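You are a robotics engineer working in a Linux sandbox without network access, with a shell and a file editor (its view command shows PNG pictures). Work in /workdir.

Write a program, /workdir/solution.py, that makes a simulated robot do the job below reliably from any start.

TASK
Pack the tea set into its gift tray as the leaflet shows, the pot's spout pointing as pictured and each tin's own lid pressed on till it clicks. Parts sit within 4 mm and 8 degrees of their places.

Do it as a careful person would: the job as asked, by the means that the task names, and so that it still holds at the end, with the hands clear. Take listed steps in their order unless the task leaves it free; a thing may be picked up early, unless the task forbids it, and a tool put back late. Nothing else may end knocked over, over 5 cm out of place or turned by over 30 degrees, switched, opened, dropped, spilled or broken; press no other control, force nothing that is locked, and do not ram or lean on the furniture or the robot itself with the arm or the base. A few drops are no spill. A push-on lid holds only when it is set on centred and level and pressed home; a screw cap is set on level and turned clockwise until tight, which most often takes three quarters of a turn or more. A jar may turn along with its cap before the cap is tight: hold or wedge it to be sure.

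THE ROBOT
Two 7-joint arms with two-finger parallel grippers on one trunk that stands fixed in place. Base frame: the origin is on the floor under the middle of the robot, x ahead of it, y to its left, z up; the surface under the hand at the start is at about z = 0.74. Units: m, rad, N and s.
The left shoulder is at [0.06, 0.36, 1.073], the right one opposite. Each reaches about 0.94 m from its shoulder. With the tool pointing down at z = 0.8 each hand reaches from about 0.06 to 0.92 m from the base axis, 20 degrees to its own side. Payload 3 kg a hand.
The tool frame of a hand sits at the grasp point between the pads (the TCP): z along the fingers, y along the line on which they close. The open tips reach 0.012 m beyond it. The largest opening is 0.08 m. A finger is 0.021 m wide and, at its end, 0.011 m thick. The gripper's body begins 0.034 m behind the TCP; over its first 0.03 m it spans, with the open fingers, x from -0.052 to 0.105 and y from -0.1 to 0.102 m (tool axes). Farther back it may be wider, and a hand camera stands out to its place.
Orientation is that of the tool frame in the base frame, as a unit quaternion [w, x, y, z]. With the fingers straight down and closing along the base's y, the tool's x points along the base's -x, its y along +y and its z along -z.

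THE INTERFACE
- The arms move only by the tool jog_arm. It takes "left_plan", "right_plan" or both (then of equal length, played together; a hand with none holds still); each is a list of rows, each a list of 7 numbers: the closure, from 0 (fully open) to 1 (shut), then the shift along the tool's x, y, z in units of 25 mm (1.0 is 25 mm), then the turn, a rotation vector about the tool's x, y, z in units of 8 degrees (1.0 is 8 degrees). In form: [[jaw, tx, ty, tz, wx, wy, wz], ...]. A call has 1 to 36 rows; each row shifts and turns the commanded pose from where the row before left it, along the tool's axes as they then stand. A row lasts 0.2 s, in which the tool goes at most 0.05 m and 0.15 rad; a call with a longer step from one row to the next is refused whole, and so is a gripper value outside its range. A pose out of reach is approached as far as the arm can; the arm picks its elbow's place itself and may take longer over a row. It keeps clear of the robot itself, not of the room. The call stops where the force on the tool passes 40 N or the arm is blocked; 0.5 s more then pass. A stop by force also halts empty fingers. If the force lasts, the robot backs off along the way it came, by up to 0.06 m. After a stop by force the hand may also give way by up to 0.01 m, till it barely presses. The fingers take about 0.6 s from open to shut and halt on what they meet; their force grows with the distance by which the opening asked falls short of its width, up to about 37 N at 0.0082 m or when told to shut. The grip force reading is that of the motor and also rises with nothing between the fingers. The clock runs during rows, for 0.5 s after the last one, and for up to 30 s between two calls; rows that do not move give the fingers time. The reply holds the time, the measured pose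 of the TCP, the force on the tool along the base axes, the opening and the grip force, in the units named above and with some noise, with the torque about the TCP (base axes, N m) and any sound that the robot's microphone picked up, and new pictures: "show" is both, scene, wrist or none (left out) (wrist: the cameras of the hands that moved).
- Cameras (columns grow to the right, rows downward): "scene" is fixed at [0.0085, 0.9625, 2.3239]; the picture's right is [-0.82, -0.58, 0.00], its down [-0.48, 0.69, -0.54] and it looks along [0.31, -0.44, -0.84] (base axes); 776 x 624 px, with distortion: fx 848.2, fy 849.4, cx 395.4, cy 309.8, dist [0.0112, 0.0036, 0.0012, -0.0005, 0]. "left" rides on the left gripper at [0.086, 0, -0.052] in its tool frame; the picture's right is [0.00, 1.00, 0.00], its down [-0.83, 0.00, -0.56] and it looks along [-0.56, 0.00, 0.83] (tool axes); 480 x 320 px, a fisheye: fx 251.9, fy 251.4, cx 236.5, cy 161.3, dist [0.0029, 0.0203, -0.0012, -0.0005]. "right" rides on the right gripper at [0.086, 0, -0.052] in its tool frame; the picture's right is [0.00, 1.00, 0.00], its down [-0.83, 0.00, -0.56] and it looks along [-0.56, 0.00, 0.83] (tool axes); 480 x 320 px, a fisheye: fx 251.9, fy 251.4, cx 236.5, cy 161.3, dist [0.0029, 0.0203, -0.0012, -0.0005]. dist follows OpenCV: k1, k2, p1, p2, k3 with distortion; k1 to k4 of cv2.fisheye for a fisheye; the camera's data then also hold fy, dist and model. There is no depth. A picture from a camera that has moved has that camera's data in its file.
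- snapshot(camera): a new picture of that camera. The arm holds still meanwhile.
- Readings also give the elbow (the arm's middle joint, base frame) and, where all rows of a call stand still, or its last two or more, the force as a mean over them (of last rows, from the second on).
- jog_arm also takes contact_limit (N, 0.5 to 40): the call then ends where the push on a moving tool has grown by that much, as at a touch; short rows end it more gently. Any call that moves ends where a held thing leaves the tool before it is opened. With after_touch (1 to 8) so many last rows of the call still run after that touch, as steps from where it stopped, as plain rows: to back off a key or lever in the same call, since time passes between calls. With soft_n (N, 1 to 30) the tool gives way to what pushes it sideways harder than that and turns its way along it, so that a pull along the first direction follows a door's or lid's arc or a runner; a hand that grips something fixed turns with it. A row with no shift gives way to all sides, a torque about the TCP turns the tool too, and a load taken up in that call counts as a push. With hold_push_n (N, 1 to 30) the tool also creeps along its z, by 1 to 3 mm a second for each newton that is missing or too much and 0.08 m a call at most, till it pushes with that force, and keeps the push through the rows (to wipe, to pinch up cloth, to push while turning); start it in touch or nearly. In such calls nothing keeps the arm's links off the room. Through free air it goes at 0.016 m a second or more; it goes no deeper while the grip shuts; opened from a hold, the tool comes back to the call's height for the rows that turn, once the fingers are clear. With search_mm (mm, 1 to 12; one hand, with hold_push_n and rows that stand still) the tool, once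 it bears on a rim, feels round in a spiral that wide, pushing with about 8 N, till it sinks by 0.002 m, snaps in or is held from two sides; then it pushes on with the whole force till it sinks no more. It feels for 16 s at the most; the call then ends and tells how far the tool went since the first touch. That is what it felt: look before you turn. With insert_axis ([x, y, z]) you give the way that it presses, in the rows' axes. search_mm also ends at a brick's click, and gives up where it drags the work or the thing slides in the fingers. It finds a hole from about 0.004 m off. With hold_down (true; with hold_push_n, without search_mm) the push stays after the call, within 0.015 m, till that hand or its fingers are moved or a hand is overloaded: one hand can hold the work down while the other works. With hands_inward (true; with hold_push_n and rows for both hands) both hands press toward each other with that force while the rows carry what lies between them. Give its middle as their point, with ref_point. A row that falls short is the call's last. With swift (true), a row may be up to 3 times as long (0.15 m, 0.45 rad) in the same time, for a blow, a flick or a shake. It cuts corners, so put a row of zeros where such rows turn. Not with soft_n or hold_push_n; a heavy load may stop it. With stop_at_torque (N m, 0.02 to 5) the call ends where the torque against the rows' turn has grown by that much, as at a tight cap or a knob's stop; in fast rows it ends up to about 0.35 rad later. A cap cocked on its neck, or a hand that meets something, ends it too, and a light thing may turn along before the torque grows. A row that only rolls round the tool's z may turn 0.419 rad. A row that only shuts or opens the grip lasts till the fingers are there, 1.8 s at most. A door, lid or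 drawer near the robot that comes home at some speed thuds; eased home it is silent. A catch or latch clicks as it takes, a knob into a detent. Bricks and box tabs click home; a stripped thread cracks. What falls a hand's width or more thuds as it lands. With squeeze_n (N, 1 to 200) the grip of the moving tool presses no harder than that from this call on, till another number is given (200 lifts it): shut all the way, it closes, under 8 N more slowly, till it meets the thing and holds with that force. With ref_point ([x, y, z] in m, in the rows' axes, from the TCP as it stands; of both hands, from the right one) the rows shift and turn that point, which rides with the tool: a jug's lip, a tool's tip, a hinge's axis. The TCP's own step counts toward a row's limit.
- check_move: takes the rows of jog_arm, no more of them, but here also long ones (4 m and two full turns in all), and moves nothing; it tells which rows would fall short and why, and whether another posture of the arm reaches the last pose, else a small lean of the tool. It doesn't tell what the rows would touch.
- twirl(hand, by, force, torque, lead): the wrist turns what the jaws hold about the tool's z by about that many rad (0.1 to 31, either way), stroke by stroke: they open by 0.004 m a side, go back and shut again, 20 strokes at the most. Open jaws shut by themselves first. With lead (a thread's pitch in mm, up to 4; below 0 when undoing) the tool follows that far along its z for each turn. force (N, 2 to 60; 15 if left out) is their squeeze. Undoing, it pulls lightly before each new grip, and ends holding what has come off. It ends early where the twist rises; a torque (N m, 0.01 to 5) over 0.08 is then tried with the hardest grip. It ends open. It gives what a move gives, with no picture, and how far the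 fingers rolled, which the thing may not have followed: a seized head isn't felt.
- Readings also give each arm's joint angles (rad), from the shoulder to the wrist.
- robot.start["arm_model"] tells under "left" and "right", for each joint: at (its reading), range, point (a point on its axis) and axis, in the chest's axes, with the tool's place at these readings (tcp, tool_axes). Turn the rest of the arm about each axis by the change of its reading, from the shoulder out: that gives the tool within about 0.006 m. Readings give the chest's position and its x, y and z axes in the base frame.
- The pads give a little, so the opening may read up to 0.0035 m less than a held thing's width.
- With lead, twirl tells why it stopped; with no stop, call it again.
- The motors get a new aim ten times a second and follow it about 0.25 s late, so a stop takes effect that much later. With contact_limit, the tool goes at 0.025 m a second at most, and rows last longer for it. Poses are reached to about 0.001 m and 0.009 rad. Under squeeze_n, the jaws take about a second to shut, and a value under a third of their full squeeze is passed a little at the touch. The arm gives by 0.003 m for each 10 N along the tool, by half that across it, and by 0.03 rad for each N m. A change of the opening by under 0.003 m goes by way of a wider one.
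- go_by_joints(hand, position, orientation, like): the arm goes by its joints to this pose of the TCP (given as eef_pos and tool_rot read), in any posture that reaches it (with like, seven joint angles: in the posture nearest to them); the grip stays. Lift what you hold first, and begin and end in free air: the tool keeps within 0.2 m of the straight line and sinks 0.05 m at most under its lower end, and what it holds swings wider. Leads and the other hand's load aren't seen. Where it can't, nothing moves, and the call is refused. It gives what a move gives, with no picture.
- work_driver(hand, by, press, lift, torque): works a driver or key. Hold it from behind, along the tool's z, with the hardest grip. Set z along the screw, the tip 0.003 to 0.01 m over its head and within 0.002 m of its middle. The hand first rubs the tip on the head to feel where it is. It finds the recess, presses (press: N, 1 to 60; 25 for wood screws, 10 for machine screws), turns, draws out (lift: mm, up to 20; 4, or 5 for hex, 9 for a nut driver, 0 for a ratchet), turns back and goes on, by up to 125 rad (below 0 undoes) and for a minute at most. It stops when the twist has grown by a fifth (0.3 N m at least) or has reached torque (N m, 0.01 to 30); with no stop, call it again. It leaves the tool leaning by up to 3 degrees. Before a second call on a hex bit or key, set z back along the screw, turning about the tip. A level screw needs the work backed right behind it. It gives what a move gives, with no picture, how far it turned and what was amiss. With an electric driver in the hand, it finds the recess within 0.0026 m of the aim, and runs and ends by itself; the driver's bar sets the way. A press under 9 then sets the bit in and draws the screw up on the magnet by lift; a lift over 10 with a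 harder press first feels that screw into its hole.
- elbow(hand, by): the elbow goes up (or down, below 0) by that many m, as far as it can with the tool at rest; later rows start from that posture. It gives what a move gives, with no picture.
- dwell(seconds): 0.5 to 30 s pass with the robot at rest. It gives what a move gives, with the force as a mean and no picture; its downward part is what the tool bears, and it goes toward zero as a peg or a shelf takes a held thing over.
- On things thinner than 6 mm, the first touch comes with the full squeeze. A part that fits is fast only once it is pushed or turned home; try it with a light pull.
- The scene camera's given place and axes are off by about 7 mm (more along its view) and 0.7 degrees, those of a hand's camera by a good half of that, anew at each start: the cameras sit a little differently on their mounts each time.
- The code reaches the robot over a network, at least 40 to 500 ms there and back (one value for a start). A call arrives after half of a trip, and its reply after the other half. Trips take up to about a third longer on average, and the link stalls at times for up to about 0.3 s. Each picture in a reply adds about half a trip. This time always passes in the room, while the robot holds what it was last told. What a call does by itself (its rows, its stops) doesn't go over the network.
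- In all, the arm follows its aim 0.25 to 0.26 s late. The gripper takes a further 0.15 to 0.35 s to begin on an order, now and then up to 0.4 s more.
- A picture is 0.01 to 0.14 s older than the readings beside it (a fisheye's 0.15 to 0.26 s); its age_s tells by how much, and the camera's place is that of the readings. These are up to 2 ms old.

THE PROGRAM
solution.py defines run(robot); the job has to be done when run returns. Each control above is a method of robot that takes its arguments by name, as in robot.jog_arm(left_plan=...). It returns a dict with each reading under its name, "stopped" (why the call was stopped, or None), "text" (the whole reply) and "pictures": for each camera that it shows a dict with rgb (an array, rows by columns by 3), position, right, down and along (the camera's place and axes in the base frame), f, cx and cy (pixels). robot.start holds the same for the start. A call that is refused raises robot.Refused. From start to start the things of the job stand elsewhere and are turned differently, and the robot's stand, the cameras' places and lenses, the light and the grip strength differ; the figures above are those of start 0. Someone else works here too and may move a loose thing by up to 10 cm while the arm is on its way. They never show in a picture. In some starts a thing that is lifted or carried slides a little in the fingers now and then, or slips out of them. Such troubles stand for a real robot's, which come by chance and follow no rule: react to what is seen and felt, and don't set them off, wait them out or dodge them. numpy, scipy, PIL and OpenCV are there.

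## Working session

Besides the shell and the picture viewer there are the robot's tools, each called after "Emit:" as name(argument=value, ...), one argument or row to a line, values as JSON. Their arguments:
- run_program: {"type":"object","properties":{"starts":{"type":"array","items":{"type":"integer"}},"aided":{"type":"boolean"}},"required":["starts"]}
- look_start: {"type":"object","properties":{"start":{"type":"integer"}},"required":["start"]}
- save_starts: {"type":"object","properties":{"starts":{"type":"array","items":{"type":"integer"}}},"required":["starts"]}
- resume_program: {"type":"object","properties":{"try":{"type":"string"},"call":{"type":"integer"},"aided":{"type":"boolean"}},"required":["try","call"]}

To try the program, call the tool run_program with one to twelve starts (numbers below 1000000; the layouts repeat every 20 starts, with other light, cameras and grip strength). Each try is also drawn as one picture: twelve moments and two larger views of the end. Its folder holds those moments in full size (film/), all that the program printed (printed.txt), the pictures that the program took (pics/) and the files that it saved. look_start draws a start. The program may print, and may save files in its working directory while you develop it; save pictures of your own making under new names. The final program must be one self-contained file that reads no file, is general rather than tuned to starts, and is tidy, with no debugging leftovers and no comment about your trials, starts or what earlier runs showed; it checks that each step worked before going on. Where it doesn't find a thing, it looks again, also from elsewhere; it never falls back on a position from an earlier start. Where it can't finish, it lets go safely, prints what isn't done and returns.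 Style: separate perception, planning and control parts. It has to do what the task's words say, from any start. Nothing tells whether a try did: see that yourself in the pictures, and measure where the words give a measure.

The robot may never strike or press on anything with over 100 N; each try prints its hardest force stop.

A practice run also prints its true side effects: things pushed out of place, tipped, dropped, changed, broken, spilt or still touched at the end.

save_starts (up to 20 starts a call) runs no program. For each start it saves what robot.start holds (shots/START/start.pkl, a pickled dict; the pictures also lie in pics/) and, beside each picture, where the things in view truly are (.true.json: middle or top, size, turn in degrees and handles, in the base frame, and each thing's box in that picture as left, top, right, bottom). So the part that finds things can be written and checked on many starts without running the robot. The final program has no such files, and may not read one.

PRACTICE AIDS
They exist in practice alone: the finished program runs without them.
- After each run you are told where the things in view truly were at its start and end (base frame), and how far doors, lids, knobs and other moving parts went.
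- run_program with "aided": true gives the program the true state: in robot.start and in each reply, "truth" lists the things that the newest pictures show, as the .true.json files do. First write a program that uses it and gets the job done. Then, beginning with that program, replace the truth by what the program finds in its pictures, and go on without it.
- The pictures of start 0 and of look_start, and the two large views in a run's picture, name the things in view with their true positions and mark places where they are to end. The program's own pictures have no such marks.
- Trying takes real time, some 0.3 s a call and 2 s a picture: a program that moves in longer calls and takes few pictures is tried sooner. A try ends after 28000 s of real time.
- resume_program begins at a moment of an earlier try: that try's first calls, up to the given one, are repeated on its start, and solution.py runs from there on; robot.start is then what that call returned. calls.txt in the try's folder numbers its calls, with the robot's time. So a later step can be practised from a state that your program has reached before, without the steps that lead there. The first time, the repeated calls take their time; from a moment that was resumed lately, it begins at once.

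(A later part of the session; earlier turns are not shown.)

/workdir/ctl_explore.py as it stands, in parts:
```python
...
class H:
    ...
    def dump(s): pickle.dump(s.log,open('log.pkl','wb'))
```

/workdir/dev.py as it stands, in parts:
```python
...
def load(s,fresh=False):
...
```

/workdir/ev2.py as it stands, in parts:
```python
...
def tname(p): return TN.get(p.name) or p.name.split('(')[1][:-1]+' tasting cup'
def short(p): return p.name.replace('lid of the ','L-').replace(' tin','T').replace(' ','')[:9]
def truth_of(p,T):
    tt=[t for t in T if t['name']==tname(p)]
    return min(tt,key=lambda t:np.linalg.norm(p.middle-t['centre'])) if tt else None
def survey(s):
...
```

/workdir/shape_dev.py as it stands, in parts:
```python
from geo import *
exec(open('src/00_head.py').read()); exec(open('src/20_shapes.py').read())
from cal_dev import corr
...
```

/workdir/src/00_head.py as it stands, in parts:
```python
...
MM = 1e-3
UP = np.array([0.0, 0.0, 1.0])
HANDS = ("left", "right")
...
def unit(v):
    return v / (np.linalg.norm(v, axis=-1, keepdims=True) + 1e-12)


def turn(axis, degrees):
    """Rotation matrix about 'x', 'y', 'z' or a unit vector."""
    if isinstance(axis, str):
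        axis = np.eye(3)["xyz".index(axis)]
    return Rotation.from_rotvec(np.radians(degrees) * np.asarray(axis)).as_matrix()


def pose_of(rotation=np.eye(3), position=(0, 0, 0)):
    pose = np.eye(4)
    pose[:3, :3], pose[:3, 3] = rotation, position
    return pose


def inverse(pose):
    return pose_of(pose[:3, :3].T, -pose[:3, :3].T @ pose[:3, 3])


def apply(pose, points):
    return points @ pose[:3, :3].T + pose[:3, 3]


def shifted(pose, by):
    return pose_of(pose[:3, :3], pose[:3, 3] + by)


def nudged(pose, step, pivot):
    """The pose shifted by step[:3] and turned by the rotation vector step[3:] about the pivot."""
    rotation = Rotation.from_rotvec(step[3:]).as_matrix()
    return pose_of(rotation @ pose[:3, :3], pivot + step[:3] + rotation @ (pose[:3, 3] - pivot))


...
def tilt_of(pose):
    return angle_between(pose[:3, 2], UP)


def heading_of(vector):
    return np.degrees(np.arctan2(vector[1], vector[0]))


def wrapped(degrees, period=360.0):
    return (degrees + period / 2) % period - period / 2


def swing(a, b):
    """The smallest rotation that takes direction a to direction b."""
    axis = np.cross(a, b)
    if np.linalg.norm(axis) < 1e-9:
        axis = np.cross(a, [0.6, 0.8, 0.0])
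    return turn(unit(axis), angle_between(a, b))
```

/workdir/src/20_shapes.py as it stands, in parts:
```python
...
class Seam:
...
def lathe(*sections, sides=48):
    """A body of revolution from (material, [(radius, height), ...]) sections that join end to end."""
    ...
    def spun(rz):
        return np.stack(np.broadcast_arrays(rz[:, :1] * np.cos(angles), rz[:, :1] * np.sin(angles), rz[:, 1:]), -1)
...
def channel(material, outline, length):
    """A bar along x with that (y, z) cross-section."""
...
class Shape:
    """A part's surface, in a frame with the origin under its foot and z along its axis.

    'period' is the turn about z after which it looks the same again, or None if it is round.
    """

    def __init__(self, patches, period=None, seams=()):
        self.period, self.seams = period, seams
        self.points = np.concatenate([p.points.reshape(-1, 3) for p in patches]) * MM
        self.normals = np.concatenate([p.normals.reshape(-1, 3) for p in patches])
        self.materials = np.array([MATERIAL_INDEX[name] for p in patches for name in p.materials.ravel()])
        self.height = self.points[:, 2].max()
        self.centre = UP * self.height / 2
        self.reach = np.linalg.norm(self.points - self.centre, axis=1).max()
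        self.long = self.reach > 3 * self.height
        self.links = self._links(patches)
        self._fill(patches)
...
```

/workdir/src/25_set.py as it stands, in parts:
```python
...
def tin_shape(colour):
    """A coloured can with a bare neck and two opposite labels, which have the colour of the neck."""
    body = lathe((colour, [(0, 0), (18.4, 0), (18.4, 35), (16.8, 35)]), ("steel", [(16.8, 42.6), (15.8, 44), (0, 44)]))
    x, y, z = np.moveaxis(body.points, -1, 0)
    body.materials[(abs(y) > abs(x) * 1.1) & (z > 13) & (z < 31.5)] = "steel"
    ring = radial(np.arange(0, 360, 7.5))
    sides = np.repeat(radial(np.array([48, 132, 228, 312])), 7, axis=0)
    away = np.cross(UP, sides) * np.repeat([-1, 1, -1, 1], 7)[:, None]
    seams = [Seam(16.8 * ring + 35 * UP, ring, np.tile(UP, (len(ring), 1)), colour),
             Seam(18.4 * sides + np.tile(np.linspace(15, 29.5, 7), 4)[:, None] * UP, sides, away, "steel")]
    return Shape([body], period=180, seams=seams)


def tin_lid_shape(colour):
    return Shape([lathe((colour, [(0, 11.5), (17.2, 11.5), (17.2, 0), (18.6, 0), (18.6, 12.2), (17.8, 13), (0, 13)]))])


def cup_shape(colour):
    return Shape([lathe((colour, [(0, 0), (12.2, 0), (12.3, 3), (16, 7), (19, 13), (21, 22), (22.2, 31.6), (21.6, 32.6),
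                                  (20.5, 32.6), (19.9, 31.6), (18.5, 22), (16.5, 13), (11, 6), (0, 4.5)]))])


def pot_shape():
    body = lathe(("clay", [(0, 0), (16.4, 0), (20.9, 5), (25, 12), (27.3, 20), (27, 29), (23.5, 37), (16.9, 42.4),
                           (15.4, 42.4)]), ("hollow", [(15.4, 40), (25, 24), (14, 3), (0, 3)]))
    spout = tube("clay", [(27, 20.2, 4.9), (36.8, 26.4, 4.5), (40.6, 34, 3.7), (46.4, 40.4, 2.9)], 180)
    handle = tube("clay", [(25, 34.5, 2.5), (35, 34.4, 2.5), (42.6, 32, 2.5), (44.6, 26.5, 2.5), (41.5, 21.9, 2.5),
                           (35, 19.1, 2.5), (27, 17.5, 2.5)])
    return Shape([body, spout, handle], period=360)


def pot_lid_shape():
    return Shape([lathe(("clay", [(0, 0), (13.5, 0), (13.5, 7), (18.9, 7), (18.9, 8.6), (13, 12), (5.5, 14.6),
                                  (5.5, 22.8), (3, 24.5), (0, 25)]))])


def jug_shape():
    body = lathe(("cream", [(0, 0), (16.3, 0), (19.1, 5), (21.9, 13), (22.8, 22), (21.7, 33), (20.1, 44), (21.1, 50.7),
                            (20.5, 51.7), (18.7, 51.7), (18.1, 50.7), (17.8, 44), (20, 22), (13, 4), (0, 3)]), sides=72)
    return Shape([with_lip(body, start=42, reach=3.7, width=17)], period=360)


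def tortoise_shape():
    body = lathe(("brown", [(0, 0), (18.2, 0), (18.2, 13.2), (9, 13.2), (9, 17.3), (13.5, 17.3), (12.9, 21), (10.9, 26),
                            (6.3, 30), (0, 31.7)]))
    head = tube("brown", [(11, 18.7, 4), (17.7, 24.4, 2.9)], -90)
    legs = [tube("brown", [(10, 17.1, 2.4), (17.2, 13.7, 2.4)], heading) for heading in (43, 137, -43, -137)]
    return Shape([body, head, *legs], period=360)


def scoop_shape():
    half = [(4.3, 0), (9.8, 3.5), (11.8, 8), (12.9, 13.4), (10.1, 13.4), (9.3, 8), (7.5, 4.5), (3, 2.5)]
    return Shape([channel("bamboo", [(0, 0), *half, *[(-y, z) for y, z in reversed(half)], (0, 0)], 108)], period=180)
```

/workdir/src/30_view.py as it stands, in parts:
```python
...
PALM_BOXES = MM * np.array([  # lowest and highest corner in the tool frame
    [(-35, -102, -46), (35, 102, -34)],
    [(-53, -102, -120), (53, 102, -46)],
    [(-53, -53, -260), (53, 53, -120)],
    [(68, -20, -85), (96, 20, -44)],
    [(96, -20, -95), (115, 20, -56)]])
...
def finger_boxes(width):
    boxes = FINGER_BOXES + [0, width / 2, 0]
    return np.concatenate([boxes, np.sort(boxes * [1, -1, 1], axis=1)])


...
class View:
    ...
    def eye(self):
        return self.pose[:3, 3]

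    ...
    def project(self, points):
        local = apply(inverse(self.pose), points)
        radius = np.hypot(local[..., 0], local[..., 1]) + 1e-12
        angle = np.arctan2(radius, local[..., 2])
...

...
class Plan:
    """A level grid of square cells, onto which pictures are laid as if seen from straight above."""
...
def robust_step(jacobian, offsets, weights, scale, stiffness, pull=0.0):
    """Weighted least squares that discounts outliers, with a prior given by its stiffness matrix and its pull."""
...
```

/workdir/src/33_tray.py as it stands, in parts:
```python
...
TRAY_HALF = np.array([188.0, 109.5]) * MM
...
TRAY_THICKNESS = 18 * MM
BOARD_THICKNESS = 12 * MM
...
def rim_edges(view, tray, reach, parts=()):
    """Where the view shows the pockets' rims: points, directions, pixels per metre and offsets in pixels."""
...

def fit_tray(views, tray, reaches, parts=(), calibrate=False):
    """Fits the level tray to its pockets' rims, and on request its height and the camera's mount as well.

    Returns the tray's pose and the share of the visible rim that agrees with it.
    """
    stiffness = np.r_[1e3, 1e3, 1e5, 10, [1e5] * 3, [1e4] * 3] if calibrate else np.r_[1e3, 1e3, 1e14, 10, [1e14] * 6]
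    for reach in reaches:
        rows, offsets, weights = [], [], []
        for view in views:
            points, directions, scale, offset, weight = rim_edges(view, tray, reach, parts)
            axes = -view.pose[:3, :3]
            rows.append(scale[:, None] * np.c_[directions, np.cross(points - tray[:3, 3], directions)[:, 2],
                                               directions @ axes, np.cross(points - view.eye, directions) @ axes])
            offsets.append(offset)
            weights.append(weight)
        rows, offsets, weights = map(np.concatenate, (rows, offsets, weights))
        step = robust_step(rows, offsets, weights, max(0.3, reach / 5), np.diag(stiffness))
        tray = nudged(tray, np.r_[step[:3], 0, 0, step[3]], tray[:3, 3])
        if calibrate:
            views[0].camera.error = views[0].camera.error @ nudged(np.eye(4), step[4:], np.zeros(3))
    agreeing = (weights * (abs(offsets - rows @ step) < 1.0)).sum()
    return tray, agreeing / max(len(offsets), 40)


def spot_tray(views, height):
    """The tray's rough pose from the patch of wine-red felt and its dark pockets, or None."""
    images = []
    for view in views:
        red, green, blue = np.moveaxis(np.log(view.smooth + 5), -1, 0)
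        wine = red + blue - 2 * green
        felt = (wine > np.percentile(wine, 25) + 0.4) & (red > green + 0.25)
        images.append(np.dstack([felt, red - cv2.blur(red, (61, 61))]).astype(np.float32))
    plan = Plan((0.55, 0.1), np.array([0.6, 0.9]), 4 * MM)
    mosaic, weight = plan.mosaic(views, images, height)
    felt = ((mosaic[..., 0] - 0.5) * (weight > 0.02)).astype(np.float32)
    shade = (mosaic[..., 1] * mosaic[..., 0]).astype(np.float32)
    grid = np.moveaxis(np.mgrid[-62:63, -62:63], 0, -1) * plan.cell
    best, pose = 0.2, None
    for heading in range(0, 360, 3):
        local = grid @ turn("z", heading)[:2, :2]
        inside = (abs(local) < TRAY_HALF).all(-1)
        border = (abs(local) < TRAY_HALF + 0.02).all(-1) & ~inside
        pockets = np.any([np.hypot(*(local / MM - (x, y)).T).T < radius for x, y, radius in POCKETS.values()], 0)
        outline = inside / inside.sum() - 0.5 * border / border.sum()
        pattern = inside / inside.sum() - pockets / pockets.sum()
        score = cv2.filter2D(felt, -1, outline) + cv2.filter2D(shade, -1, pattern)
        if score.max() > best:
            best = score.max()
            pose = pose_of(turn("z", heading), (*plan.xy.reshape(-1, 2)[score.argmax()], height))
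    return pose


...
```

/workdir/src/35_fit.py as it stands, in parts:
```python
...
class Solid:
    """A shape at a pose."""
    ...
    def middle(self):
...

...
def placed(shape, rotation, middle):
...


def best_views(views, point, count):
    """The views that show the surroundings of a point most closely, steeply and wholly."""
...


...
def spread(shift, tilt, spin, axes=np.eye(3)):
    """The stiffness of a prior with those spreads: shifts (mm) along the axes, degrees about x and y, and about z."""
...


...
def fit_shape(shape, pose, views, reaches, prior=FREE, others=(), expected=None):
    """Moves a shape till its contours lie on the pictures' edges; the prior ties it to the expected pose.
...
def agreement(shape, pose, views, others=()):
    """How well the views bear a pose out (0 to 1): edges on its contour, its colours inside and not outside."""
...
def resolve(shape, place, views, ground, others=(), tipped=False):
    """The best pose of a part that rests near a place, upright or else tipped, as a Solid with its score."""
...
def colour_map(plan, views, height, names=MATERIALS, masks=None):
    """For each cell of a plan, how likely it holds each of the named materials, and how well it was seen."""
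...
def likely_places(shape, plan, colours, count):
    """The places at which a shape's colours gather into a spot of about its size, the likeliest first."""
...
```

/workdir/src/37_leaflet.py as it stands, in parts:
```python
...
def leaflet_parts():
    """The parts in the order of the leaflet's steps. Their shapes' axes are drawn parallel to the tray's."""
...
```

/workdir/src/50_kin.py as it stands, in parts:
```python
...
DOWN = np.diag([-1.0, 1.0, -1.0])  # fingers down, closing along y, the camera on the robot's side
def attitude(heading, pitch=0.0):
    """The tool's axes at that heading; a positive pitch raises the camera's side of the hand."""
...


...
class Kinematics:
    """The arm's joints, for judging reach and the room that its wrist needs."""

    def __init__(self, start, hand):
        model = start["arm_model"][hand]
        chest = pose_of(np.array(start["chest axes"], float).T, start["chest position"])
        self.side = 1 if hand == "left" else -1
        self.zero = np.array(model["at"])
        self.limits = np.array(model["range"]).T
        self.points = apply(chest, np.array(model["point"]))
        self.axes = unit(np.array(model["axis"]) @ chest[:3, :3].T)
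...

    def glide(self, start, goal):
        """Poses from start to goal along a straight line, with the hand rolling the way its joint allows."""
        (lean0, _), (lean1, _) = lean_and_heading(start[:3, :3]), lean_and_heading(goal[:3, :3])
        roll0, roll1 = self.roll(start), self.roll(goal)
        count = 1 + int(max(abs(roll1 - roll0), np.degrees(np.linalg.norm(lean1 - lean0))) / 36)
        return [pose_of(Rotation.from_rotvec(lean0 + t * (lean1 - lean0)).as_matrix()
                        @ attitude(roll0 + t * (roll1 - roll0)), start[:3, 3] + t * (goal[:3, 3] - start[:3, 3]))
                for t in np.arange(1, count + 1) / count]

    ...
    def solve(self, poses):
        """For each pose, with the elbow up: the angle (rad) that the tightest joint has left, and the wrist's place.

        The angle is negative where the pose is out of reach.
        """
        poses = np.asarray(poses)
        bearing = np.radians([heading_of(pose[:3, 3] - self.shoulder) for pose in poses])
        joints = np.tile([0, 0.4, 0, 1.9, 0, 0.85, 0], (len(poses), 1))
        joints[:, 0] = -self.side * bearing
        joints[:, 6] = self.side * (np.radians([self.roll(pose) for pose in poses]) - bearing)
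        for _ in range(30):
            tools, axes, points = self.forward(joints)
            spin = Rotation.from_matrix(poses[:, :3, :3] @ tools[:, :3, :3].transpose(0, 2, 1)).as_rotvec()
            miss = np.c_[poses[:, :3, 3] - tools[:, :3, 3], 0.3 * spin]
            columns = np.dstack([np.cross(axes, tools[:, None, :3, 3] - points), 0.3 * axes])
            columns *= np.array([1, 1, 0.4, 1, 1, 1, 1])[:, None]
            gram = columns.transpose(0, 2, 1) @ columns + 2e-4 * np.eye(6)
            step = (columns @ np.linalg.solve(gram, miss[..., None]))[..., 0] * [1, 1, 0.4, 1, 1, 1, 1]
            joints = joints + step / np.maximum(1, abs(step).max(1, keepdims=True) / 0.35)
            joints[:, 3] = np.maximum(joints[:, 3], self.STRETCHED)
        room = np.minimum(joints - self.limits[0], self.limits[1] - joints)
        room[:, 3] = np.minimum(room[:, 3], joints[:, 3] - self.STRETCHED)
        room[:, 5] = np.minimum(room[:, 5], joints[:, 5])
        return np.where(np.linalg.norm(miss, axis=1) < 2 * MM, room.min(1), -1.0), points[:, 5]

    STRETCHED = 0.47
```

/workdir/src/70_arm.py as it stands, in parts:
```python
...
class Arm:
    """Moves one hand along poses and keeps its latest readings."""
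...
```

View /workdir/v/clut.png

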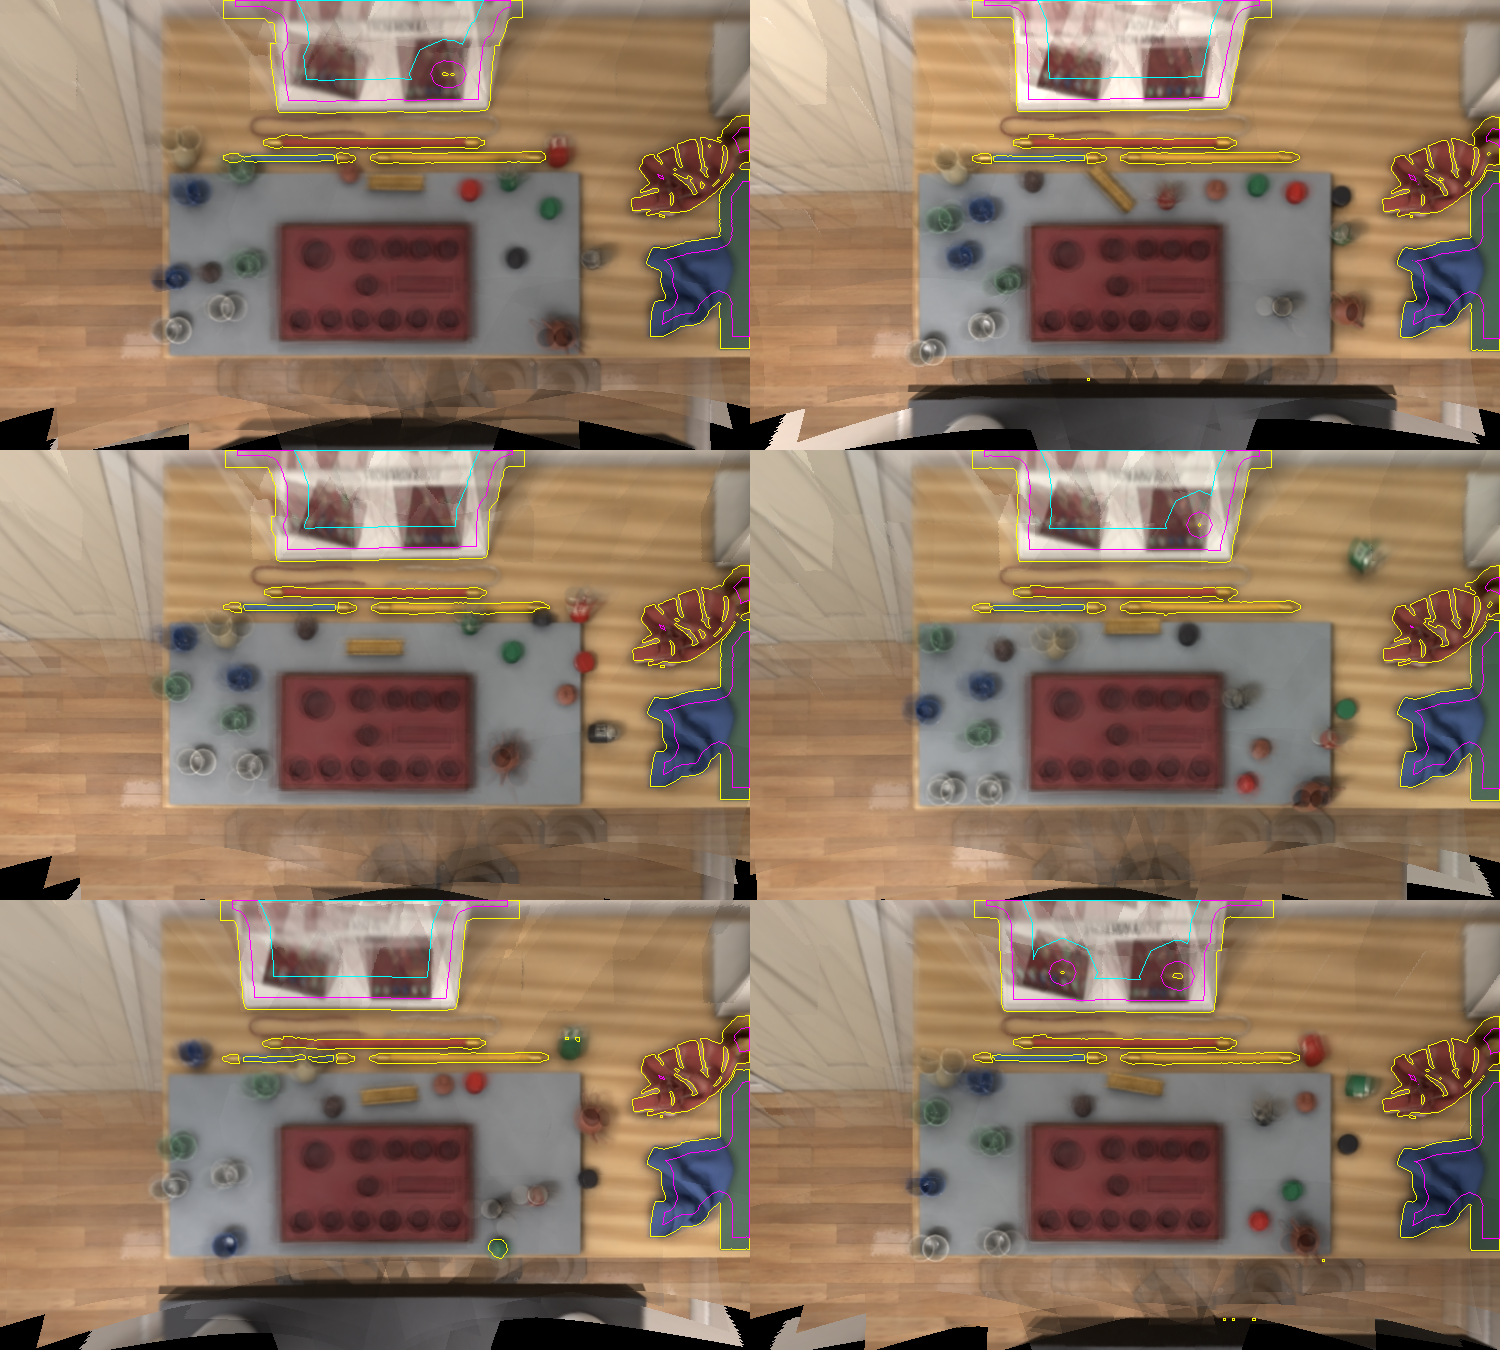

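```bash
cd /workdir; cp -r src src_bak1; python - <<'E'
import re
def sub(f,a,b,n=1):
    s=open(f).read(); assert a in s,(f,a); open(f,'w').write(s.replace(a,b,n))
f='src/20_shapes.py'
sub(f,'''    'period' is the turn about z after which it looks the same again, or None if it is round.
    """

    def __init__(self, patches, period=None, seams=()):
        self.period, self.seams = period, seams
''','''    'grips' lists where the pads may bear, the best first: the height, and how far beyond the TCP that lies (mm).
    'period' is the turn about z after which it looks the same again, or None if it is round.
    """

    def __init__(self, patches, grips, period=None, seams=()):
        self.grips, self.period, self.seams = np.array(grips) * MM, period, seams
''')
f='src/25_set.py'
sub(f,'Shape([body], period=180, seams=seams)','Shape([body], grips=[(28, 5), (31, 0), (14, 5)], period=180, seams=seams)')
sub(f,'''    return Shape([lathe((colour, [(0, 11.5), (17.2, 11.5), (17.2, 0), (18.6, 0), (18.6, 12.2), (17.8, 13), (0, 13)]))])''',
'''    body = lathe((colour, [(0, 11.5), (17.2, 11.5), (17.2, 0), (18.6, 0), (18.6, 12.2), (17.8, 13), (0, 13)]))
    return Shape([body], grips=[(8, 7), (9, 9), (5, 8)])''')
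sub(f,'''    return Shape([lathe((colour, [(0, 0), (12.2, 0), (12.3, 3), (16, 7), (19, 13), (21, 22), (22.2, 31.6), (21.6, 32.6),
                                  (20.5, 32.6), (19.9, 31.6), (18.5, 22), (16.5, 13), (11, 6), (0, 4.5)]))])''',
'''    body = lathe((colour, [(0, 0), (12.2, 0), (12.3, 3), (16, 7), (19, 13), (21, 22), (22.2, 31.6), (21.6, 32.6),
                           (20.5, 32.6), (19.9, 31.6), (18.5, 22), (16.5, 13), (11, 6), (0, 4.5)]))
    return Shape([body], grips=[(30, 1), (27, 5), (22, 6)])''')
sub(f,'Shape([body, spout, handle], period=360)','Shape([body, spout, handle], grips=[(24, 4)], period=360)')
sub(f,'''    return Shape([lathe(("clay", [(0, 0), (13.5, 0), (13.5, 7), (18.9, 7), (18.9, 8.6), (13, 12), (5.5, 14.6),
                                  (5.5, 22.8), (3, 24.5), (0, 25)]))])''',
'''    body = lathe(("clay", [(0, 0), (13.5, 0), (13.5, 7), (18.9, 7), (18.9, 8.6), (13, 12), (5.5, 14.6), (5.5, 22.8),
                           (3, 24.5), (0, 25)]))
    return Shape([body], grips=[(19, 9), (21, 9), (8, 8)])''')
sub(f,'reach=3.7, width=17)], period=360)','reach=3.7, width=17)], grips=[(26, 5), (32, 4)], period=360)')
sub(f,'Shape([body, head, *legs], period=360)','Shape([body, head, *legs], grips=[(20, 8), (21, 9), (8, 8)], period=360)')
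sub(f,'''    return Shape([channel("bamboo", [(0, 0), *half, *[(-y, z) for y, z in reversed(half)], (0, 0)], 108)], period=180)''',
'''    body = channel("bamboo", [(0, 0), *half, *[(-y, z) for y, z in reversed(half)], (0, 0)], 108)
    return Shape([body], grips=[(12.5, 7), (6, 8)], period=180)''')

f='src/33_tray.py'
s=open(f).read()
a=s.index('def fit_tray'); b=s.index('def spot_tray')
s=s[:a]+'''def fit_tray(views, tray, reaches, parts=(), firmness=1.0, calibrate=False):
    """Fits the level tray to its pockets' rims, and on request the mount of the views' camera as well.

    Returns the tray's pose and the share of the visible rim that agrees with it.
    """
    prior = firmness * np.r_[1e3, 1e3, 1e5, 1e3]
    stiffness = np.diag(np.r_[prior, np.repeat([1e5, 1e4] if calibrate else [1e14, 1e14], 3)])
    moved = np.zeros(4)
    for reach in reaches:
        rows, offsets, weights = [], [], []
        for view in views:
            points, directions, scale, offset, weight = rim_edges(view, tray, reach, parts)
            axes = -view.pose[:3, :3]
            rows.append(scale[:, None] * np.c_[directions, np.cross(points - tray[:3, 3], directions)[:, 2],
                                               directions @ axes, np.cross(points - view.eye, directions) @ axes])
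            offsets.append(offset)
            weights.append(weight)
        rows, offsets, weights = map(np.concatenate, (rows, offsets, weights))
        step = robust_step(rows, offsets, weights, max(0.3, reach / 5), stiffness, np.r_[-prior * moved, np.zeros(6)])
        tray, moved = nudged(tray, np.r_[step[:3], 0, 0, step[3]], tray[:3, 3]), moved + step[:4]
        if calibrate:
            views[0].camera.error = views[0].camera.error @ nudged(np.eye(4), step[4:], np.zeros(3))
    agreeing = (weights * (abs(offsets - rows @ step) < 1.0)).sum()
    return tray, agreeing / max(len(offsets), 12)


'''+s[b:]
open(f,'w').write(s)
E
cat > src/40_scene.py <<'E'


# ======================================================================================
# Perception: the scene as a whole
# ======================================================================================

def overlapping(a, b):
    """Whether two solids claim the same room."""
    if np.linalg.norm(a.middle - b.middle) > a.shape.reach + b.shape.reach:
        return False
    shares = []
    for one, other in ((a, b), (b, a)):
        hull = other.shape.hull
        local = apply(inverse(other.pose), one.cloud[:200])
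        shares.append(((local @ hull[:, :3].T + hull[:, 3]).max(1) < 0).mean())
    return max(shares) > 0.15


def within(pose, half_size, points):
    """Whether points lie over the rectangle of that pose and half size."""
    return (abs((points[..., :2] - pose[:2, 3]) @ pose[:2, :2]) < half_size).all(-1)


def best_of(fits):
    return max(fits, key=lambda fit: fit.score)


class Scene:
    """What is known of the table: the tray, the board, the clutter and the parts."""

    SURE, LIKELY = 0.66, 0.40  # scores

    def __init__(self, tray):
        self.tray = tray
        self.parts = leaflet_parts()
        self.board_top = tray[2, 3] - TRAY_THICKNESS
        self.table_top = self.board_top - BOARD_THICKNESS
        self.board, self.board_half = tray, TRAY_HALF
        self.plan = Plan(tray[:3, 3] + (0.12, 0, 0), np.array([0.45, 0.75]), 2 * MM)
        self.colourful = np.zeros(self.plan.shape, bool)
        self.leaflet = np.zeros(self.plan.shape, bool)

    def known(self, but=()):
        return [part for part in self.parts if part.pose is not None and part not in but]

    def missing(self):
        return [part for part in self.parts if part.pose is None]

    def around(self, point, but=(), radius=0.13):
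        return [part for part in self.known(but) if np.linalg.norm(part.middle[:2] - point[:2]) < radius]

    def goal(self, part):
        if part.base is None:
            return self.tray @ part.seat
        base = part.base.pose if part.base.packed else self.goal(part.base)
        return pose_of(self.tray[:3, :3], apply(base, part.seat[:3, 3]))

    def seated(self, part):
        """Whether a part sits in its place, with room to spare within the task's bounds."""
        miss = inverse(self.goal(part)) @ part.pose
        turned = abs(wrapped(heading_of(miss[:3, 0]), part.shape.period)) if part.shape.period else 0
        shift = apply(miss, part.shape.centre) - part.shape.centre
        return np.hypot(*shift[:2]) < 3.2 * MM and abs(shift[2]) < 3 * MM and tilt_of(miss) < 6 and turned < 6

    def ground(self, points):
        """The height of the table, the board or the tray's top under each point."""
        return np.where(within(self.tray, TRAY_HALF, points), self.tray[2, 3],
                        np.where(within(self.board, self.board_half, points), self.board_top, self.table_top))

    def clutter(self):
        """The heights of the other things on the table, taken to rise steeply from their outlines."""
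        heights = 0
        for mask, highest in ((self.colourful, 0.04), (self.leaflet, 0.26)):
            depth = cv2.distanceTransform(mask.astype(np.uint8), cv2.DIST_L2, 3) * self.plan.cell
            heights = np.maximum(heights, mask * np.minimum(4 * MM + 1.5 * depth, highest))
        return heights

    def find_board(self, views):
        plan = Plan(self.tray[:3, 3], np.array([0.36, 0.63]), 3 * MM)
        colours, _ = colour_map(plan, views, self.board_top, ["board"])
        grey = cv2.morphologyEx((colours[0] > 0.4).astype(np.uint8), cv2.MORPH_OPEN, np.ones((5, 5)))
        labels, _ = ndimage.label(grey | within(self.tray, TRAY_HALF + 0.015, plan.xy))
        board = labels == labels[plan.index(self.tray[:3, 3])]
        (x, y), size, heading = cv2.minAreaRect(plan.xy[board].astype(np.float32))
        self.board = pose_of(turn("z", heading), (x, y, self.board_top))
        self.board_half = np.array(size) / 2 + plan.cell / 2

    def find_leaflet(self, views):
        """Takes the large patch behind the board that is not the table's wood for the standing leaflet."""
        colours, weight = colour_map(self.plan, views, self.table_top, ["wood"])
        behind = (within(shifted(self.tray, self.tray[:3, 1] * 0.5), (0.35, 0.35), self.plan.xy)
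                  & ~within(self.board, self.board_half + 0.06, self.plan.xy))
        patch = ndimage.binary_opening(behind & ((weight < 0.1) | (colours[0] < 0.4)), np.ones((15, 15)))
        self.leaflet = ndimage.binary_fill_holes(patch)

    def map_clutter(self, views):
        """Marks what is colourful and no known part, wherever the views show the table well."""
        masks = []
        for view in views:
            mask = np.ones(view.clear.shape, np.uint8)
            for solid in [*self.known(), *self.tray_tiles()]:
                outline = cv2.convexHull(view.project(solid.cloud[:300]).astype(np.int32))
                cv2.fillConvexPoly(mask, outline, 0)
                cv2.polylines(mask, [outline], True, 0, int(7 * view.focal[0] * MM / (view.eye - solid.middle)[2]))
            masks.append(mask)
        dull = ("board", "wood", "black", "brown", "cream", "white", "steel")
        colours, weight = colour_map(self.plan, views, self.table_top + 5 * MM, dull, masks)
        seen = weight > 0.25
        colourful = ndimage.binary_opening(seen & (colours.sum(0) < 0.5), np.ones((3, 3)))
        self.colourful = np.where(seen, colourful, self.colourful) & ~within(self.tray, TRAY_HALF + 0.025, self.plan.xy)
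        for part in self.known():
            self.colourful[self.plan.index(part.cloud)] = False

    def tray_tiles(self):
        return []

    def track_tray(self, views):
        """Updates the poses of the tray and all that is packed in it; tells whether it is about where it was."""
        tray, share = fit_tray(views, self.tray, (10, 7, 5, 3, 2, 2), self.known(), firmness=100)
        if share > 0.5:
            self.move_tray(tray)
        return share > 0.5

    def move_tray(self, tray):
        for part in self.parts:
            if part.packed:
                part.pose = tray @ inverse(self.tray) @ part.pose
        self.tray = tray

    def leads(self, views, centre, half_size, count):
        """The shapes of the missing parts, each with the free places in a region where its colours gather."""
        plan = Plan(centre, np.broadcast_to(half_size, 2), 3 * MM)
        colours, _ = colour_map(plan, views, self.board_top + 0.016)
        leads = []
        for shape in dict.fromkeys(part.shape for part in self.missing()):
            places = [place for place in likely_places(shape, plan, colours, 4 * count)
                      if not self.around(place, radius=0.016) and not self.leaflet[self.plan.index(place)]]
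            leads += [(shape, place) for place in places[:count]]
        return leads

    def fit_upright(self, shape, place, views, but=()):
        ground = float(self.ground(place))
        views = best_views(views, np.r_[place[:2], ground + 0.015], 4)
        return resolve(shape, place, views, ground, self.around(place, but)) if views else Solid(shape)

    def examine(self, shape, place, views, but=()):
        """The best pose of a shape near a place, whether it stands, leans or lies there."""
        ground, others = float(self.ground(place)), self.around(place, but)
        fits = [self.fit_upright(shape, place, views, but)]
        if fits[0].score > 0.2:
            pose = fit_shape(shape, fits[0].pose, views, (5, 4, 3, 2, 2), spread(10, 30, 10), others)
            if tilt_of(pose) > 5:
                fits.append(Solid(shape, pose, 0.98 * agreement(shape, pose, views, others)))
        if best_of(fits).score < self.SURE:
            fits.append(resolve(shape, place, views, ground, others, tipped=True))
        return best_of(fits)

    def refit(self, part, views, prior=None):
        """The part's pose fitted anew, for when it has hardly moved."""
        if prior is None:
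            prior = spread(5, 0.1 if tilt_of(part.pose) < 1 else 8, 10)
        others = self.around(part.middle, but=[part])
        pose = fit_shape(part.shape, part.pose, views, (4, 3, 2, 1.5, 1.5), prior, others)
        return Solid(part.shape, pose, agreement(part.shape, pose, views[:1], others))

    def assign(self, fits, least):
        """Gives the best of the fits to missing parts of their shapes."""
        for fit in sorted(fits, key=lambda fit: -fit.score):
            part = next((part for part in self.missing() if part.shape is fit.shape), None)
            if part and fit.score > least and not any(overlapping(fit, other) for other in self.known()):
                part.pose, part.score = fit.pose, fit.score
E
cat > src/52_room.py <<'E'


# ======================================================================================
# Planning: room for the hand
# ======================================================================================

def skin(boxes, spacing):
    """Points all over the surfaces of boxes."""
    points = []
    for low, high in boxes:
        axes = [np.linspace(a, b, 1 + int(np.ceil((b - a) / spacing))) for a, b in zip(low, high)]
        grid = np.stack(np.meshgrid(*axes), -1).reshape(-1, 3)
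        points.append(grid[(np.isclose(grid, low) | np.isclose(grid, high)).any(1)])
    return np.concatenate(points).astype(np.float32)


PALM_SKIN = np.r_[skin(PALM_BOXES[[0, 3, 4]], 12 * MM), skin(PALM_BOXES[1:3], 18 * MM)]
FINGER_SKIN = skin(finger_boxes(0), 5.5 * MM)
FINGER_SIDES = np.repeat([1, -1], len(FINGER_SKIN) // 2)[:, None] * np.float32([0, 0.5, 0])


def hand_points(tools, openings):
    """Points on the fingers and on the rest of the hand, for each of a number of tool poses."""
    tools = np.asarray(tools, np.float32)
    fingers = FINGER_SKIN + np.float32(openings).reshape(-1, 1, 1) * FINGER_SIDES
    return [points @ tools[:, :3, :3].transpose(0, 2, 1) + tools[:, None, :3, 3] for points in (fingers, PALM_SKIN)]


class Terrain:
    """The heights of the ground and of all that stands on it, widened by each of a few margins."""

    MARGINS = (2, 4, 6, 10, 20)  # mm

    def __init__(self, scene, solids):
        self.plan = scene.plan
        heights = (scene.ground(self.plan.xy) + scene.clutter()).astype(np.float32)
        for solid in solids:
            points = apply(solid.pose, solid.shape.points)
            np.maximum.at(heights, self.plan.index(points), points[:, 2])
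        self.heights = {}
        for margin in self.MARGINS:
            size = 1 + 2 * round(margin * MM / self.plan.cell)
            self.heights[margin] = cv2.dilate(heights, cv2.getStructuringElement(cv2.MORPH_ELLIPSE, (size, size)))

    def headroom(self, points, margin):
        """The least height of each set of points over whatever lies within the margin of them."""
        return (points[..., 2] - self.heights[margin][self.plan.index(points)]).min(-1)

    def room(self, tools, openings):
        """For each tool pose, the widest margin (mm) that the fingers keep to their sides; 0 if the hand touches."""
        room = np.zeros(len(tools))
        for first in range(0, len(tools), 500):
            batch = slice(first, first + 500)
            fingers, palm = hand_points(tools[batch], openings[batch])
            clear = self.headroom(palm, 6) > 3 * MM
            for margin in self.MARGINS[:-1]:
                clear &= self.headroom(fingers, margin) > MM
                room[batch][clear] = margin
        return room

    def rise(self, tools, opening, load=None, margin=20, clearance=12 * MM):
        """How far each tool pose must rise for the hand, and the points that it holds, to pass over everything."""
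        points = hand_points(tools, opening)
        if load is not None:
            points.append(np.array([apply(tool, load) for tool in tools]))
        return clearance - np.min([self.headroom(group, margin) for group in points], axis=0)

    def route(self, body, start, goal, opening, load=None):
        """The legs of a way from start to goal: straight up, across above everything, and straight down."""
        way = np.array([start, *body.glide(start, goal, fine=True)])
        cruise = (way[:, 2, 3] + self.rise(way, opening, load)).max()
        first, last = (shifted(pose, UP * max(cruise - pose[2, 3], 0)) for pose in (start, goal))
        return [first], body.glide(first, last), [goal]
E
cat > src/55_moves.py <<'E'


# ======================================================================================
# Planning: moves
# ======================================================================================

MOST_LEAN, MOST_ROLL = 62, 13  # degrees from straight down, and of the closing line from level
FINGER_GAP = 3 * MM  # the least by which each open finger stands off a part


@dataclass
class Move:
    """One hand takes a part and sets it down at the target pose."""
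    part: Part
    hand: str
    held: np.ndarray  # the part's pose in the tool frame
    width: float
    gaps: tuple  # how far each finger stands off, when taking and when leaving
    target: np.ndarray
    final: bool  # whether the target is the part's place in the tray


def slant_costs(tools):
    """A cost that grows as the hand leans and as its closing line leaves the level; infinite past the bounds."""
    lean = np.degrees(np.arccos(np.clip(-tools[..., 2, 2], -1, 1)))
    roll = np.degrees(np.arcsin(np.clip(abs(tools[..., 2, 1]), 0, 1)))
    return np.where((lean < MOST_LEAN) & (roll < MOST_ROLL), lean / 12 + roll / 3, np.inf)


def room_costs(room):
    return np.where(room > 0, np.interp(room, (2, 4, 6, 10), (3, 1.2, 0.5, 0)), np.inf)


def reach_costs(body, tools):
    """A cost that grows as a joint nears its limit, at the poses or on the way down to them."""
    spare = np.minimum(*body.solve(np.r_[tools, tools + pose_of(np.zeros((3, 3)), 0.06 * UP) - np.diag([0, 0, 0, 1])])
                       .reshape(2, -1))
    return np.where(spare > 0.04, np.interp(spare, (0.04, 0.15, 0.4), (4, 1.5, 0)), np.inf)


def grasps_of(shape, pose):
    """The grasps that suit a shape at that pose: tool poses in the shape's frame, their widths and their costs."""
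    level = heading_of(np.cross(UP, pose[2, :3])) % 10 if tilt_of(pose) > 3 else 0
    headings = (0, 180) if shape.long else np.arange(0, 360, 10) + level
    pitches = np.arange(-180, 180, 5) if tilt_of(pose) > 3 else (0, -10, 10, -20, 20, -30, 30, 45)
    rotations = Rotation.from_euler("ZY", list(itertools.product(headings, pitches)), degrees=True).as_matrix() @ DOWN
    rotations = rotations[np.isfinite(slant_costs(pose[:3, :3] @ rotations))]
    tools, widths, costs = [], [], []
    for rank, (height, depth) in enumerate(shape.grips):
        for rotation in rotations:
            tool = pose_of(rotation, height * UP - depth * rotation[:, 2])
            x, y, z = apply(inverse(tool), shape.cloud).T
            swept = (abs(x) < 11.5 * MM) & (z < 12.5 * MM)
            bearing = swept & (abs(x) < 6 * MM) & (abs(z - depth) < 4 * MM)
            if bearing.any() and z.min() > -31 * MM and abs(y[swept]).max() < abs(y[bearing]).max() + 1.5 * MM:
                sides = y[swept].max(), -y[swept].min()
                if abs(sides[0] - sides[1]) < 1.5 * MM and sum(sides) < Arm.OPENING - 4 * FINGER_GAP:
                    tools.append(tool)
                    widths.append(sum(sides))
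                    costs.append(rank + abs(tool[2, 0]))
    return np.reshape(tools, (-1, 4, 4)), np.array(widths), np.array(costs)


class Planner:
    """Chooses the next move: straight into the tray if it can, else by way of a free spot on the board."""

    def __init__(self, scene, bodies):
        self.scene, self.bodies = scene, bodies
        self.hand = None  # the one that is out over the table

    def takes(self, part, terrain):
        """The grasps for which there is room where the part lies, with their widths, costs and margins."""
        grasps, widths, costs = grasps_of(part.shape, part.pose)
        cloud = part.cloud
        sag = 0 if self.scene.on_tray(part) else np.clip((cloud[:, 2] - self.scene.ground(cloud)).min(), -3 * MM, 3 * MM)
        tools = shifted(part.pose, -sag * UP) @ grasps
        room = terrain.room(tools, widths + 2 * FINGER_GAP)
        costs = costs + slant_costs(tools) + room_costs(room)
        return [values[room > 0] for values in (grasps, widths, costs, room)]

    def best_move(self, part, targets, penalties, final):
        terrain = Terrain(self.scene, self.scene.known(but=[part]))
        grasps, widths, costs, rooms = self.takes(part, terrain)
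        if not len(grasps) or not len(targets):
            return None
        taking = {hand: reach_costs(body, part.pose @ grasps) + 0.8 * (hand != self.hand)
                  for hand, body in self.bodies.items()}
        leaving = targets[:, None] @ grasps
        turning = 1 - (leaving[..., :3, 0] * (part.pose @ grasps)[:, :3, 0]).sum(-1)
        pairs = penalties[:, None] + costs + slant_costs(leaving) + 0.2 * turning
        order = np.argsort(pairs + np.minimum(*taking.values()), axis=None)
        order = order[np.isfinite((pairs + np.minimum(*taking.values())).ravel()[order])]
        for first in range(0, min(len(order), 30000), 3000):
            target, grasp = np.unravel_index(order[first:first + 3000], pairs.shape)
            _, index, back = np.unique(leaving[target, grasp].round(4) + 0.0, True, True, axis=0)
            tools = leaving[target, grasp][index]
            room = terrain.room(tools, widths[grasp][index] + 2 * FINGER_GAP)
            totals = {}
            for hand, body in self.bodies.items():
                cost = room_costs(room)
                if room.any():
                    cost[room > 0] += reach_costs(body, tools[room > 0])
                totals[hand] = pairs[target, grasp] + taking[hand][grasp] + cost[back]
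            hand = min(totals, key=lambda hand: totals[hand].min())
            best = totals[hand].argmin()
            if np.isfinite(totals[hand][best]):
                gaps = [FINGER_GAP + (margin - 2) * MM / 2 for margin in (rooms[grasp[best]], room[back[best]])]
                return Move(part, hand, inverse(grasps[grasp[best]]), widths[grasp[best]], tuple(gaps),
                            targets[target[best]], final)
        return None

    def into_tray(self, part):
        goal = self.scene.goal(part)
        if any(overlapping(Solid(part.shape, goal), other) for other in self.scene.known(but=[part, part.base])):
            return None
        targets = np.array([spun(goal, angle) for angle in range(0, 360, part.shape.period or 10)])
        return self.best_move(part, targets, np.zeros(len(targets)), final=True)

    def free_spots(self, part, shun):
        """Places on the board that have room, and that a hand which can pack the part reaches; with their costs."""
        scene, plan = self.scene, self.scene.plan
        heights = Terrain(scene, scene.known(but=[part])).heights[2]
        level = abs(heights - scene.board_top) < MM
        inset, clear = (cv2.distanceTransform(mask.astype(np.uint8), cv2.DIST_L2, 3) * plan.cell
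                        for mask in (level, heights < scene.board_top + MM))
        goal = scene.goal(part)[:3, 3]
        costs = 50 * np.clip(0.08 - clear, 0, None) + 3 * np.linalg.norm(plan.xy - goal[:2], axis=-1)
        costs[inset < np.hypot(*part.shape.cloud[:, :2].T).max() + 12 * MM] = np.inf
        for point in shun:
            costs += 60 * np.clip(0.12 - np.linalg.norm(plan.xy - point[:2], axis=-1), 0, None)
        packers = [body for body in self.bodies.values() if body.reaches(goal + 0.03 * UP)]
        spots = []
        while len(spots) < 20 and np.isfinite(costs.min()):
            cost, spot = costs.min(), np.r_[plan.xy.reshape(-1, 2)[costs.argmin()], scene.board_top]
            costs[np.linalg.norm(plan.xy - spot[:2], axis=-1) < 0.035] = np.inf
            if any(body.reaches(spot + 0.03 * UP) for body in packers):
                spots.append((spot, cost))
        return spots

    def onto_board(self, part, shun=()):
        """A move that leaves a part at a free spot, upright or at least more nearly so."""
        tilt, up = tilt_of(part.pose), part.pose[2, :3]
        axis = unit(np.cross(UP, up)) if tilt > 1 else np.array([1.0, 0.0, 0.0])
        leans = [(0, 0.0)] + [(lean, lean / 5) for lean in (12, 24, 60, 90, 105) if lean < tilt - 35]
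        wanted = heading_of(self.scene.goal(part)[:3, 0])
        targets, penalties = [], []
        for spot, cost in self.free_spots(part, shun):
            for (lean, penalty), angle in itertools.product(leans, range(-180, 180, 20)):
                rotation = turn("z", wanted + angle) @ turn(axis, -lean)
                lowest = ((part.shape.cloud - part.shape.centre) @ rotation[2]).min()
                targets.append(placed(part.shape, rotation, spot - lowest * UP))
                penalties.append(cost + penalty + abs(wrapped(angle, part.shape.period or 1)) / 90)
        return self.best_move(part, np.array(targets), np.array(penalties), final=False)

    def hemmed_in_by(self, part):
        """A part beside the tray that could no longer be taken once this one is packed, if there is one."""
        packed = [other for other in self.scene.parts if other.packed]
        coming = Solid(part.shape, self.scene.goal(part))
        near = [other for other in self.scene.around(coming.middle, [part, *packed], 0.16)]
        if near:
            before, after = Terrain(self.scene, packed), Terrain(self.scene, [*packed, coming])
            for other in near:
                if not len(self.takes(other, after)[0]) and len(self.takes(other, before)[0]):
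                    return other
        return None

    def next_move(self, part):
        """The move that brings a part nearer to being packed, which may be to clear another out of its way."""
        goal = self.scene.goal(part)[:3, 3]
        later = self.hemmed_in_by(part)
        move = later and self.onto_board(later, shun=[goal, later.middle]) or self.into_tray(part)
        neighbours = [other for point in (goal, part.middle) for other in self.scene.around(point, but=[part])
                      if not other.packed]
        neighbours.sort(key=lambda other: min(np.linalg.norm(other.middle - point) for point in (goal, part.middle)))
        if move is None and not any(self.scene.on_tray(other) for other in neighbours):
            move = self.onto_board(part, shun=[part.middle] if tilt_of(part.pose) < 10 else [])
        for other in neighbours:
            move = move or self.onto_board(other, shun=[goal, part.middle])
        return move
E
python - <<'E'
def sub(f,a,b,n=1):
    s=open(f).read(); assert a in s,(f,a); open(f,'w').write(s.replace(a,b,n))
f='/workdir/src/50_kin.py'
sub(f,'''    """The arm's joints, for judging reach and the room that its wrist needs."""
''','''    """The arm's joints, for judging its reach."""

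    STRETCHED = 0.47  # the elbow's angle when the arm is straight
''')
sub(f,'''

    STRETCHED = 0.47
''','''

    def reaches(self, point):
        """Whether the hand gets to a point with its fingers down."""
        return self.solve([pose_of(attitude(heading_of(point - self.shoulder)), point)])[0] > 0.1
''')
sub(f,'def glide(self, start, goal):','def glide(self, start, goal, fine=False):')
sub(f,'''        count = 1 + int(max(abs(roll1 - roll0), np.degrees(np.linalg.norm(lean1 - lean0))) / 36)
''','''        degrees = max(abs(roll1 - roll0), np.degrees(np.linalg.norm(lean1 - lean0)))
        count = 1 + int(degrees / 8 + np.linalg.norm((goal - start)[:3, 3]) / 0.015 if fine else degrees / 36)
''')
sub(f,'''the angle (rad) that the tightest joint has left, and the wrist's place.

        The angle is negative where the pose is out of reach.
        """''','''the angle (rad) that the tightest joint has left, or -1 out of reach."""''')
sub(f,', room.min(1), -1.0), points[:, 5]',', room.min(1), -1.0)')
f='/workdir/src/40_scene.py'
sub(f,'''    def ground(self''','''    def on_tray(self, part):
        return bool(within(self.tray, TRAY_HALF, part.middle))

    def ground(self''')
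sub(f,'''    def tray_tiles(self):
        return []

''','')
sub(f,'[*self.known(), *self.tray_tiles()]','self.known()')
f='/workdir/src/55_moves.py'
sub(f,'''    spare = np.minimum(*body.solve(np.r_[tools, tools + pose_of(np.zeros((3, 3)), 0.06 * UP) - np.diag([0, 0, 0, 1])])
                       .reshape(2, -1))
''','''    spare = np.minimum(body.solve(tools), body.solve(pose_of(position=0.06 * UP) @ tools))
''')
E
cat > t7.py <<'E'
from ev2 import *
def scene_of(s):
    V,cams,tray,q,T,d=load(s); sc=Scene(tray); sc.board,sc.board_half,cl,P=pickle.load(open(f'cache/scene{s}.pkl','rb'))
    for p,(a,b) in zip(sc.parts,P): p.pose,p.score=a,b
    W=[v for v in V if v.tag in('first','cal','survey')]
    # repair wrong survey poses from the truth
    used=[]
    for p in sc.parts:
        tt=[t for t in T if t['name']==tname(p) and not any(t is u for u in used)]
        if not tt: continue
        t=min(tt,key=lambda t:np.linalg.norm(p.middle-t['centre'])) if p.pose is not None else tt[0]; used.append(t)
        if t.get('tilt',0)<3: p.pose=placed(p.shape,turn('z',t['yaw']),np.array(t['centre']))
        elif p.pose is None or abs(tilt_of(p.pose)-t['tilt'])>8 or np.linalg.norm(p.middle-t['centre'])>.008:
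            c=np.array(t['centre']); f=sc.examine(p.shape,c,best_views(V,c,3),but=[p]); p.pose=f.pose; print('   re-examined',short(p),'%.2f t%.0f/%d'%(f.score,tilt_of(f.pose),t['tilt']))
    sc.find_leaflet(W); sc.map_clutter(W)
    return sc,d
if __name__=='__main__':
  for s in map(int,sys.argv[1:]):
    f=f'cache/plan{s}.pkl'
    if not os.path.exists(f):
        sc,d=scene_of(s); pickle.dump((sc.tray,sc.board,sc.board_half,sc.colourful,sc.leaflet,[p.pose for p in sc.parts],{k:v for k,v in d['start'].items() if k!='pictures'}),open(f,'wb'))
    tray,b,bh,c,l,P,start=pickle.load(open(f,'rb')); sc=Scene(tray); sc.board,sc.board_half,sc.colourful,sc.leaflet=b,bh,c,l
    for p,a in zip(sc.parts,P): p.pose=a
    pl=Planner(sc,{h:Kinematics(start,h) for h in HANDS}); out=[]; t0=time.time()
    for p in sc.parts:
        for k in range(5):
            m=pl.next_move(p)
            if m is None: out.append('!!'+short(p)+' NONE'); p.pose=sc.goal(p); p.packed=True; break
            a,b=m.part.pose@inverse(m.held),m.target@inverse(m.held); la,lb=[np.sign(x[2,0])*(180-tilt_of(x)) for x in(a,b)]
            o=short(m.part)+':'+m.hand[0]
            if abs(la)>3 or abs(lb)>3: o+='(%.0f>%.0f)'%(la,lb)
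            if min(m.gaps)<4.5*MM: o+='[g%.0f/%.0f]'%tuple(np.array(m.gaps)/MM)
            if not m.final: o='~'+o+'t%.0f>%.0f'%(tilt_of(m.part.pose),tilt_of(m.target))
            if len(o)>len(short(m.part))+2: out.append(o)
            pl.hand=m.hand; m.part.pose=m.target
            if m.final: p.packed=True; break
            if tilt_of(m.target)<30: m.part.pose=pose_of(swing(m.target[:3,2],UP)@m.target[:3,:3],np.r_[m.target[:2,3],sc.board_top])
        else: out.append('!!'+short(p)+' LOOP'); p.pose=sc.goal(p); p.packed=True
    print(s,'%.0fs'%(time.time()-t0),' '.join(out),flush=True)
E
export OMP_NUM_THREADS=1 OPENBLAS_NUM_THREADS=1; (timeout 500 python t7.py 0 1 2 > /tmp/a.txt 2>&1 &  timeout 500 python t7.py 3 15 19 > /tmp/b.txt 2>&1; wait); cat /tmp/a.txt /tmp/b.txt
```

```text
0 68s ~redT:r(-23>53)[g3/7]t86>12 L-redT:r[g7/3] L-greenT:r[g7/4] L-blackT:r[g7/4] scoop:r[g7/4] cup2(whit:l(10>10) cup5(whit:l(10>10)
   re-examined L-greenT 0.90 t17/22
   re-examined cup4(blue 0.74 t58/67
1 65s blackT:r(-20>0) L-redT:r[g7/3] L-greenT:r(-17>0)[g5/4] L-blackT:r[g7/4] scoop:r[g7/4] cup4(blue:l(-23>35)
   re-examined L-redT 0.80 t0/38
2 86s ~scoop:lt0>0 ~blackT:r(-24>53)t89>12 L-redT:l[g7/4] L-greenT:l[g7/4] L-blackT:l[g7/3] scoop:r[g7/4] cup1(gree:l(20>20) cup2(whit:l(20>20) cup3(blue:l(10>10) cup4(blue:l(10>10) cup5(whit:l(10>10)
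3 63s pot:r(54>0) L-redT:r[g7/3] L-greenT:r[g7/4] L-blackT:r[g5/4] scoop:r[g7/4] cup1(gree:l(10>10) cup3(blue:l(10>10) cup4(blue:l(10>10) cup5(whit:r(10>10)
15 87s ~greenT:r(52>-35)t87>0 L-redT:l[g7/3] L-greenT:r[g7/4] L-blackT:r[g7/4] scoop:l[g7/4]
19 95s ~greenT:r(-10>56)t90>24 ~scoop:lt0>0 !!redT NONE L-redT:l[g7/4] L-greenT:l[g7/3] L-blackT:l[g7/4] scoop:l[g7/4] cup2(whit:l(-10>-10) cup5(whit:l(10>10)
```

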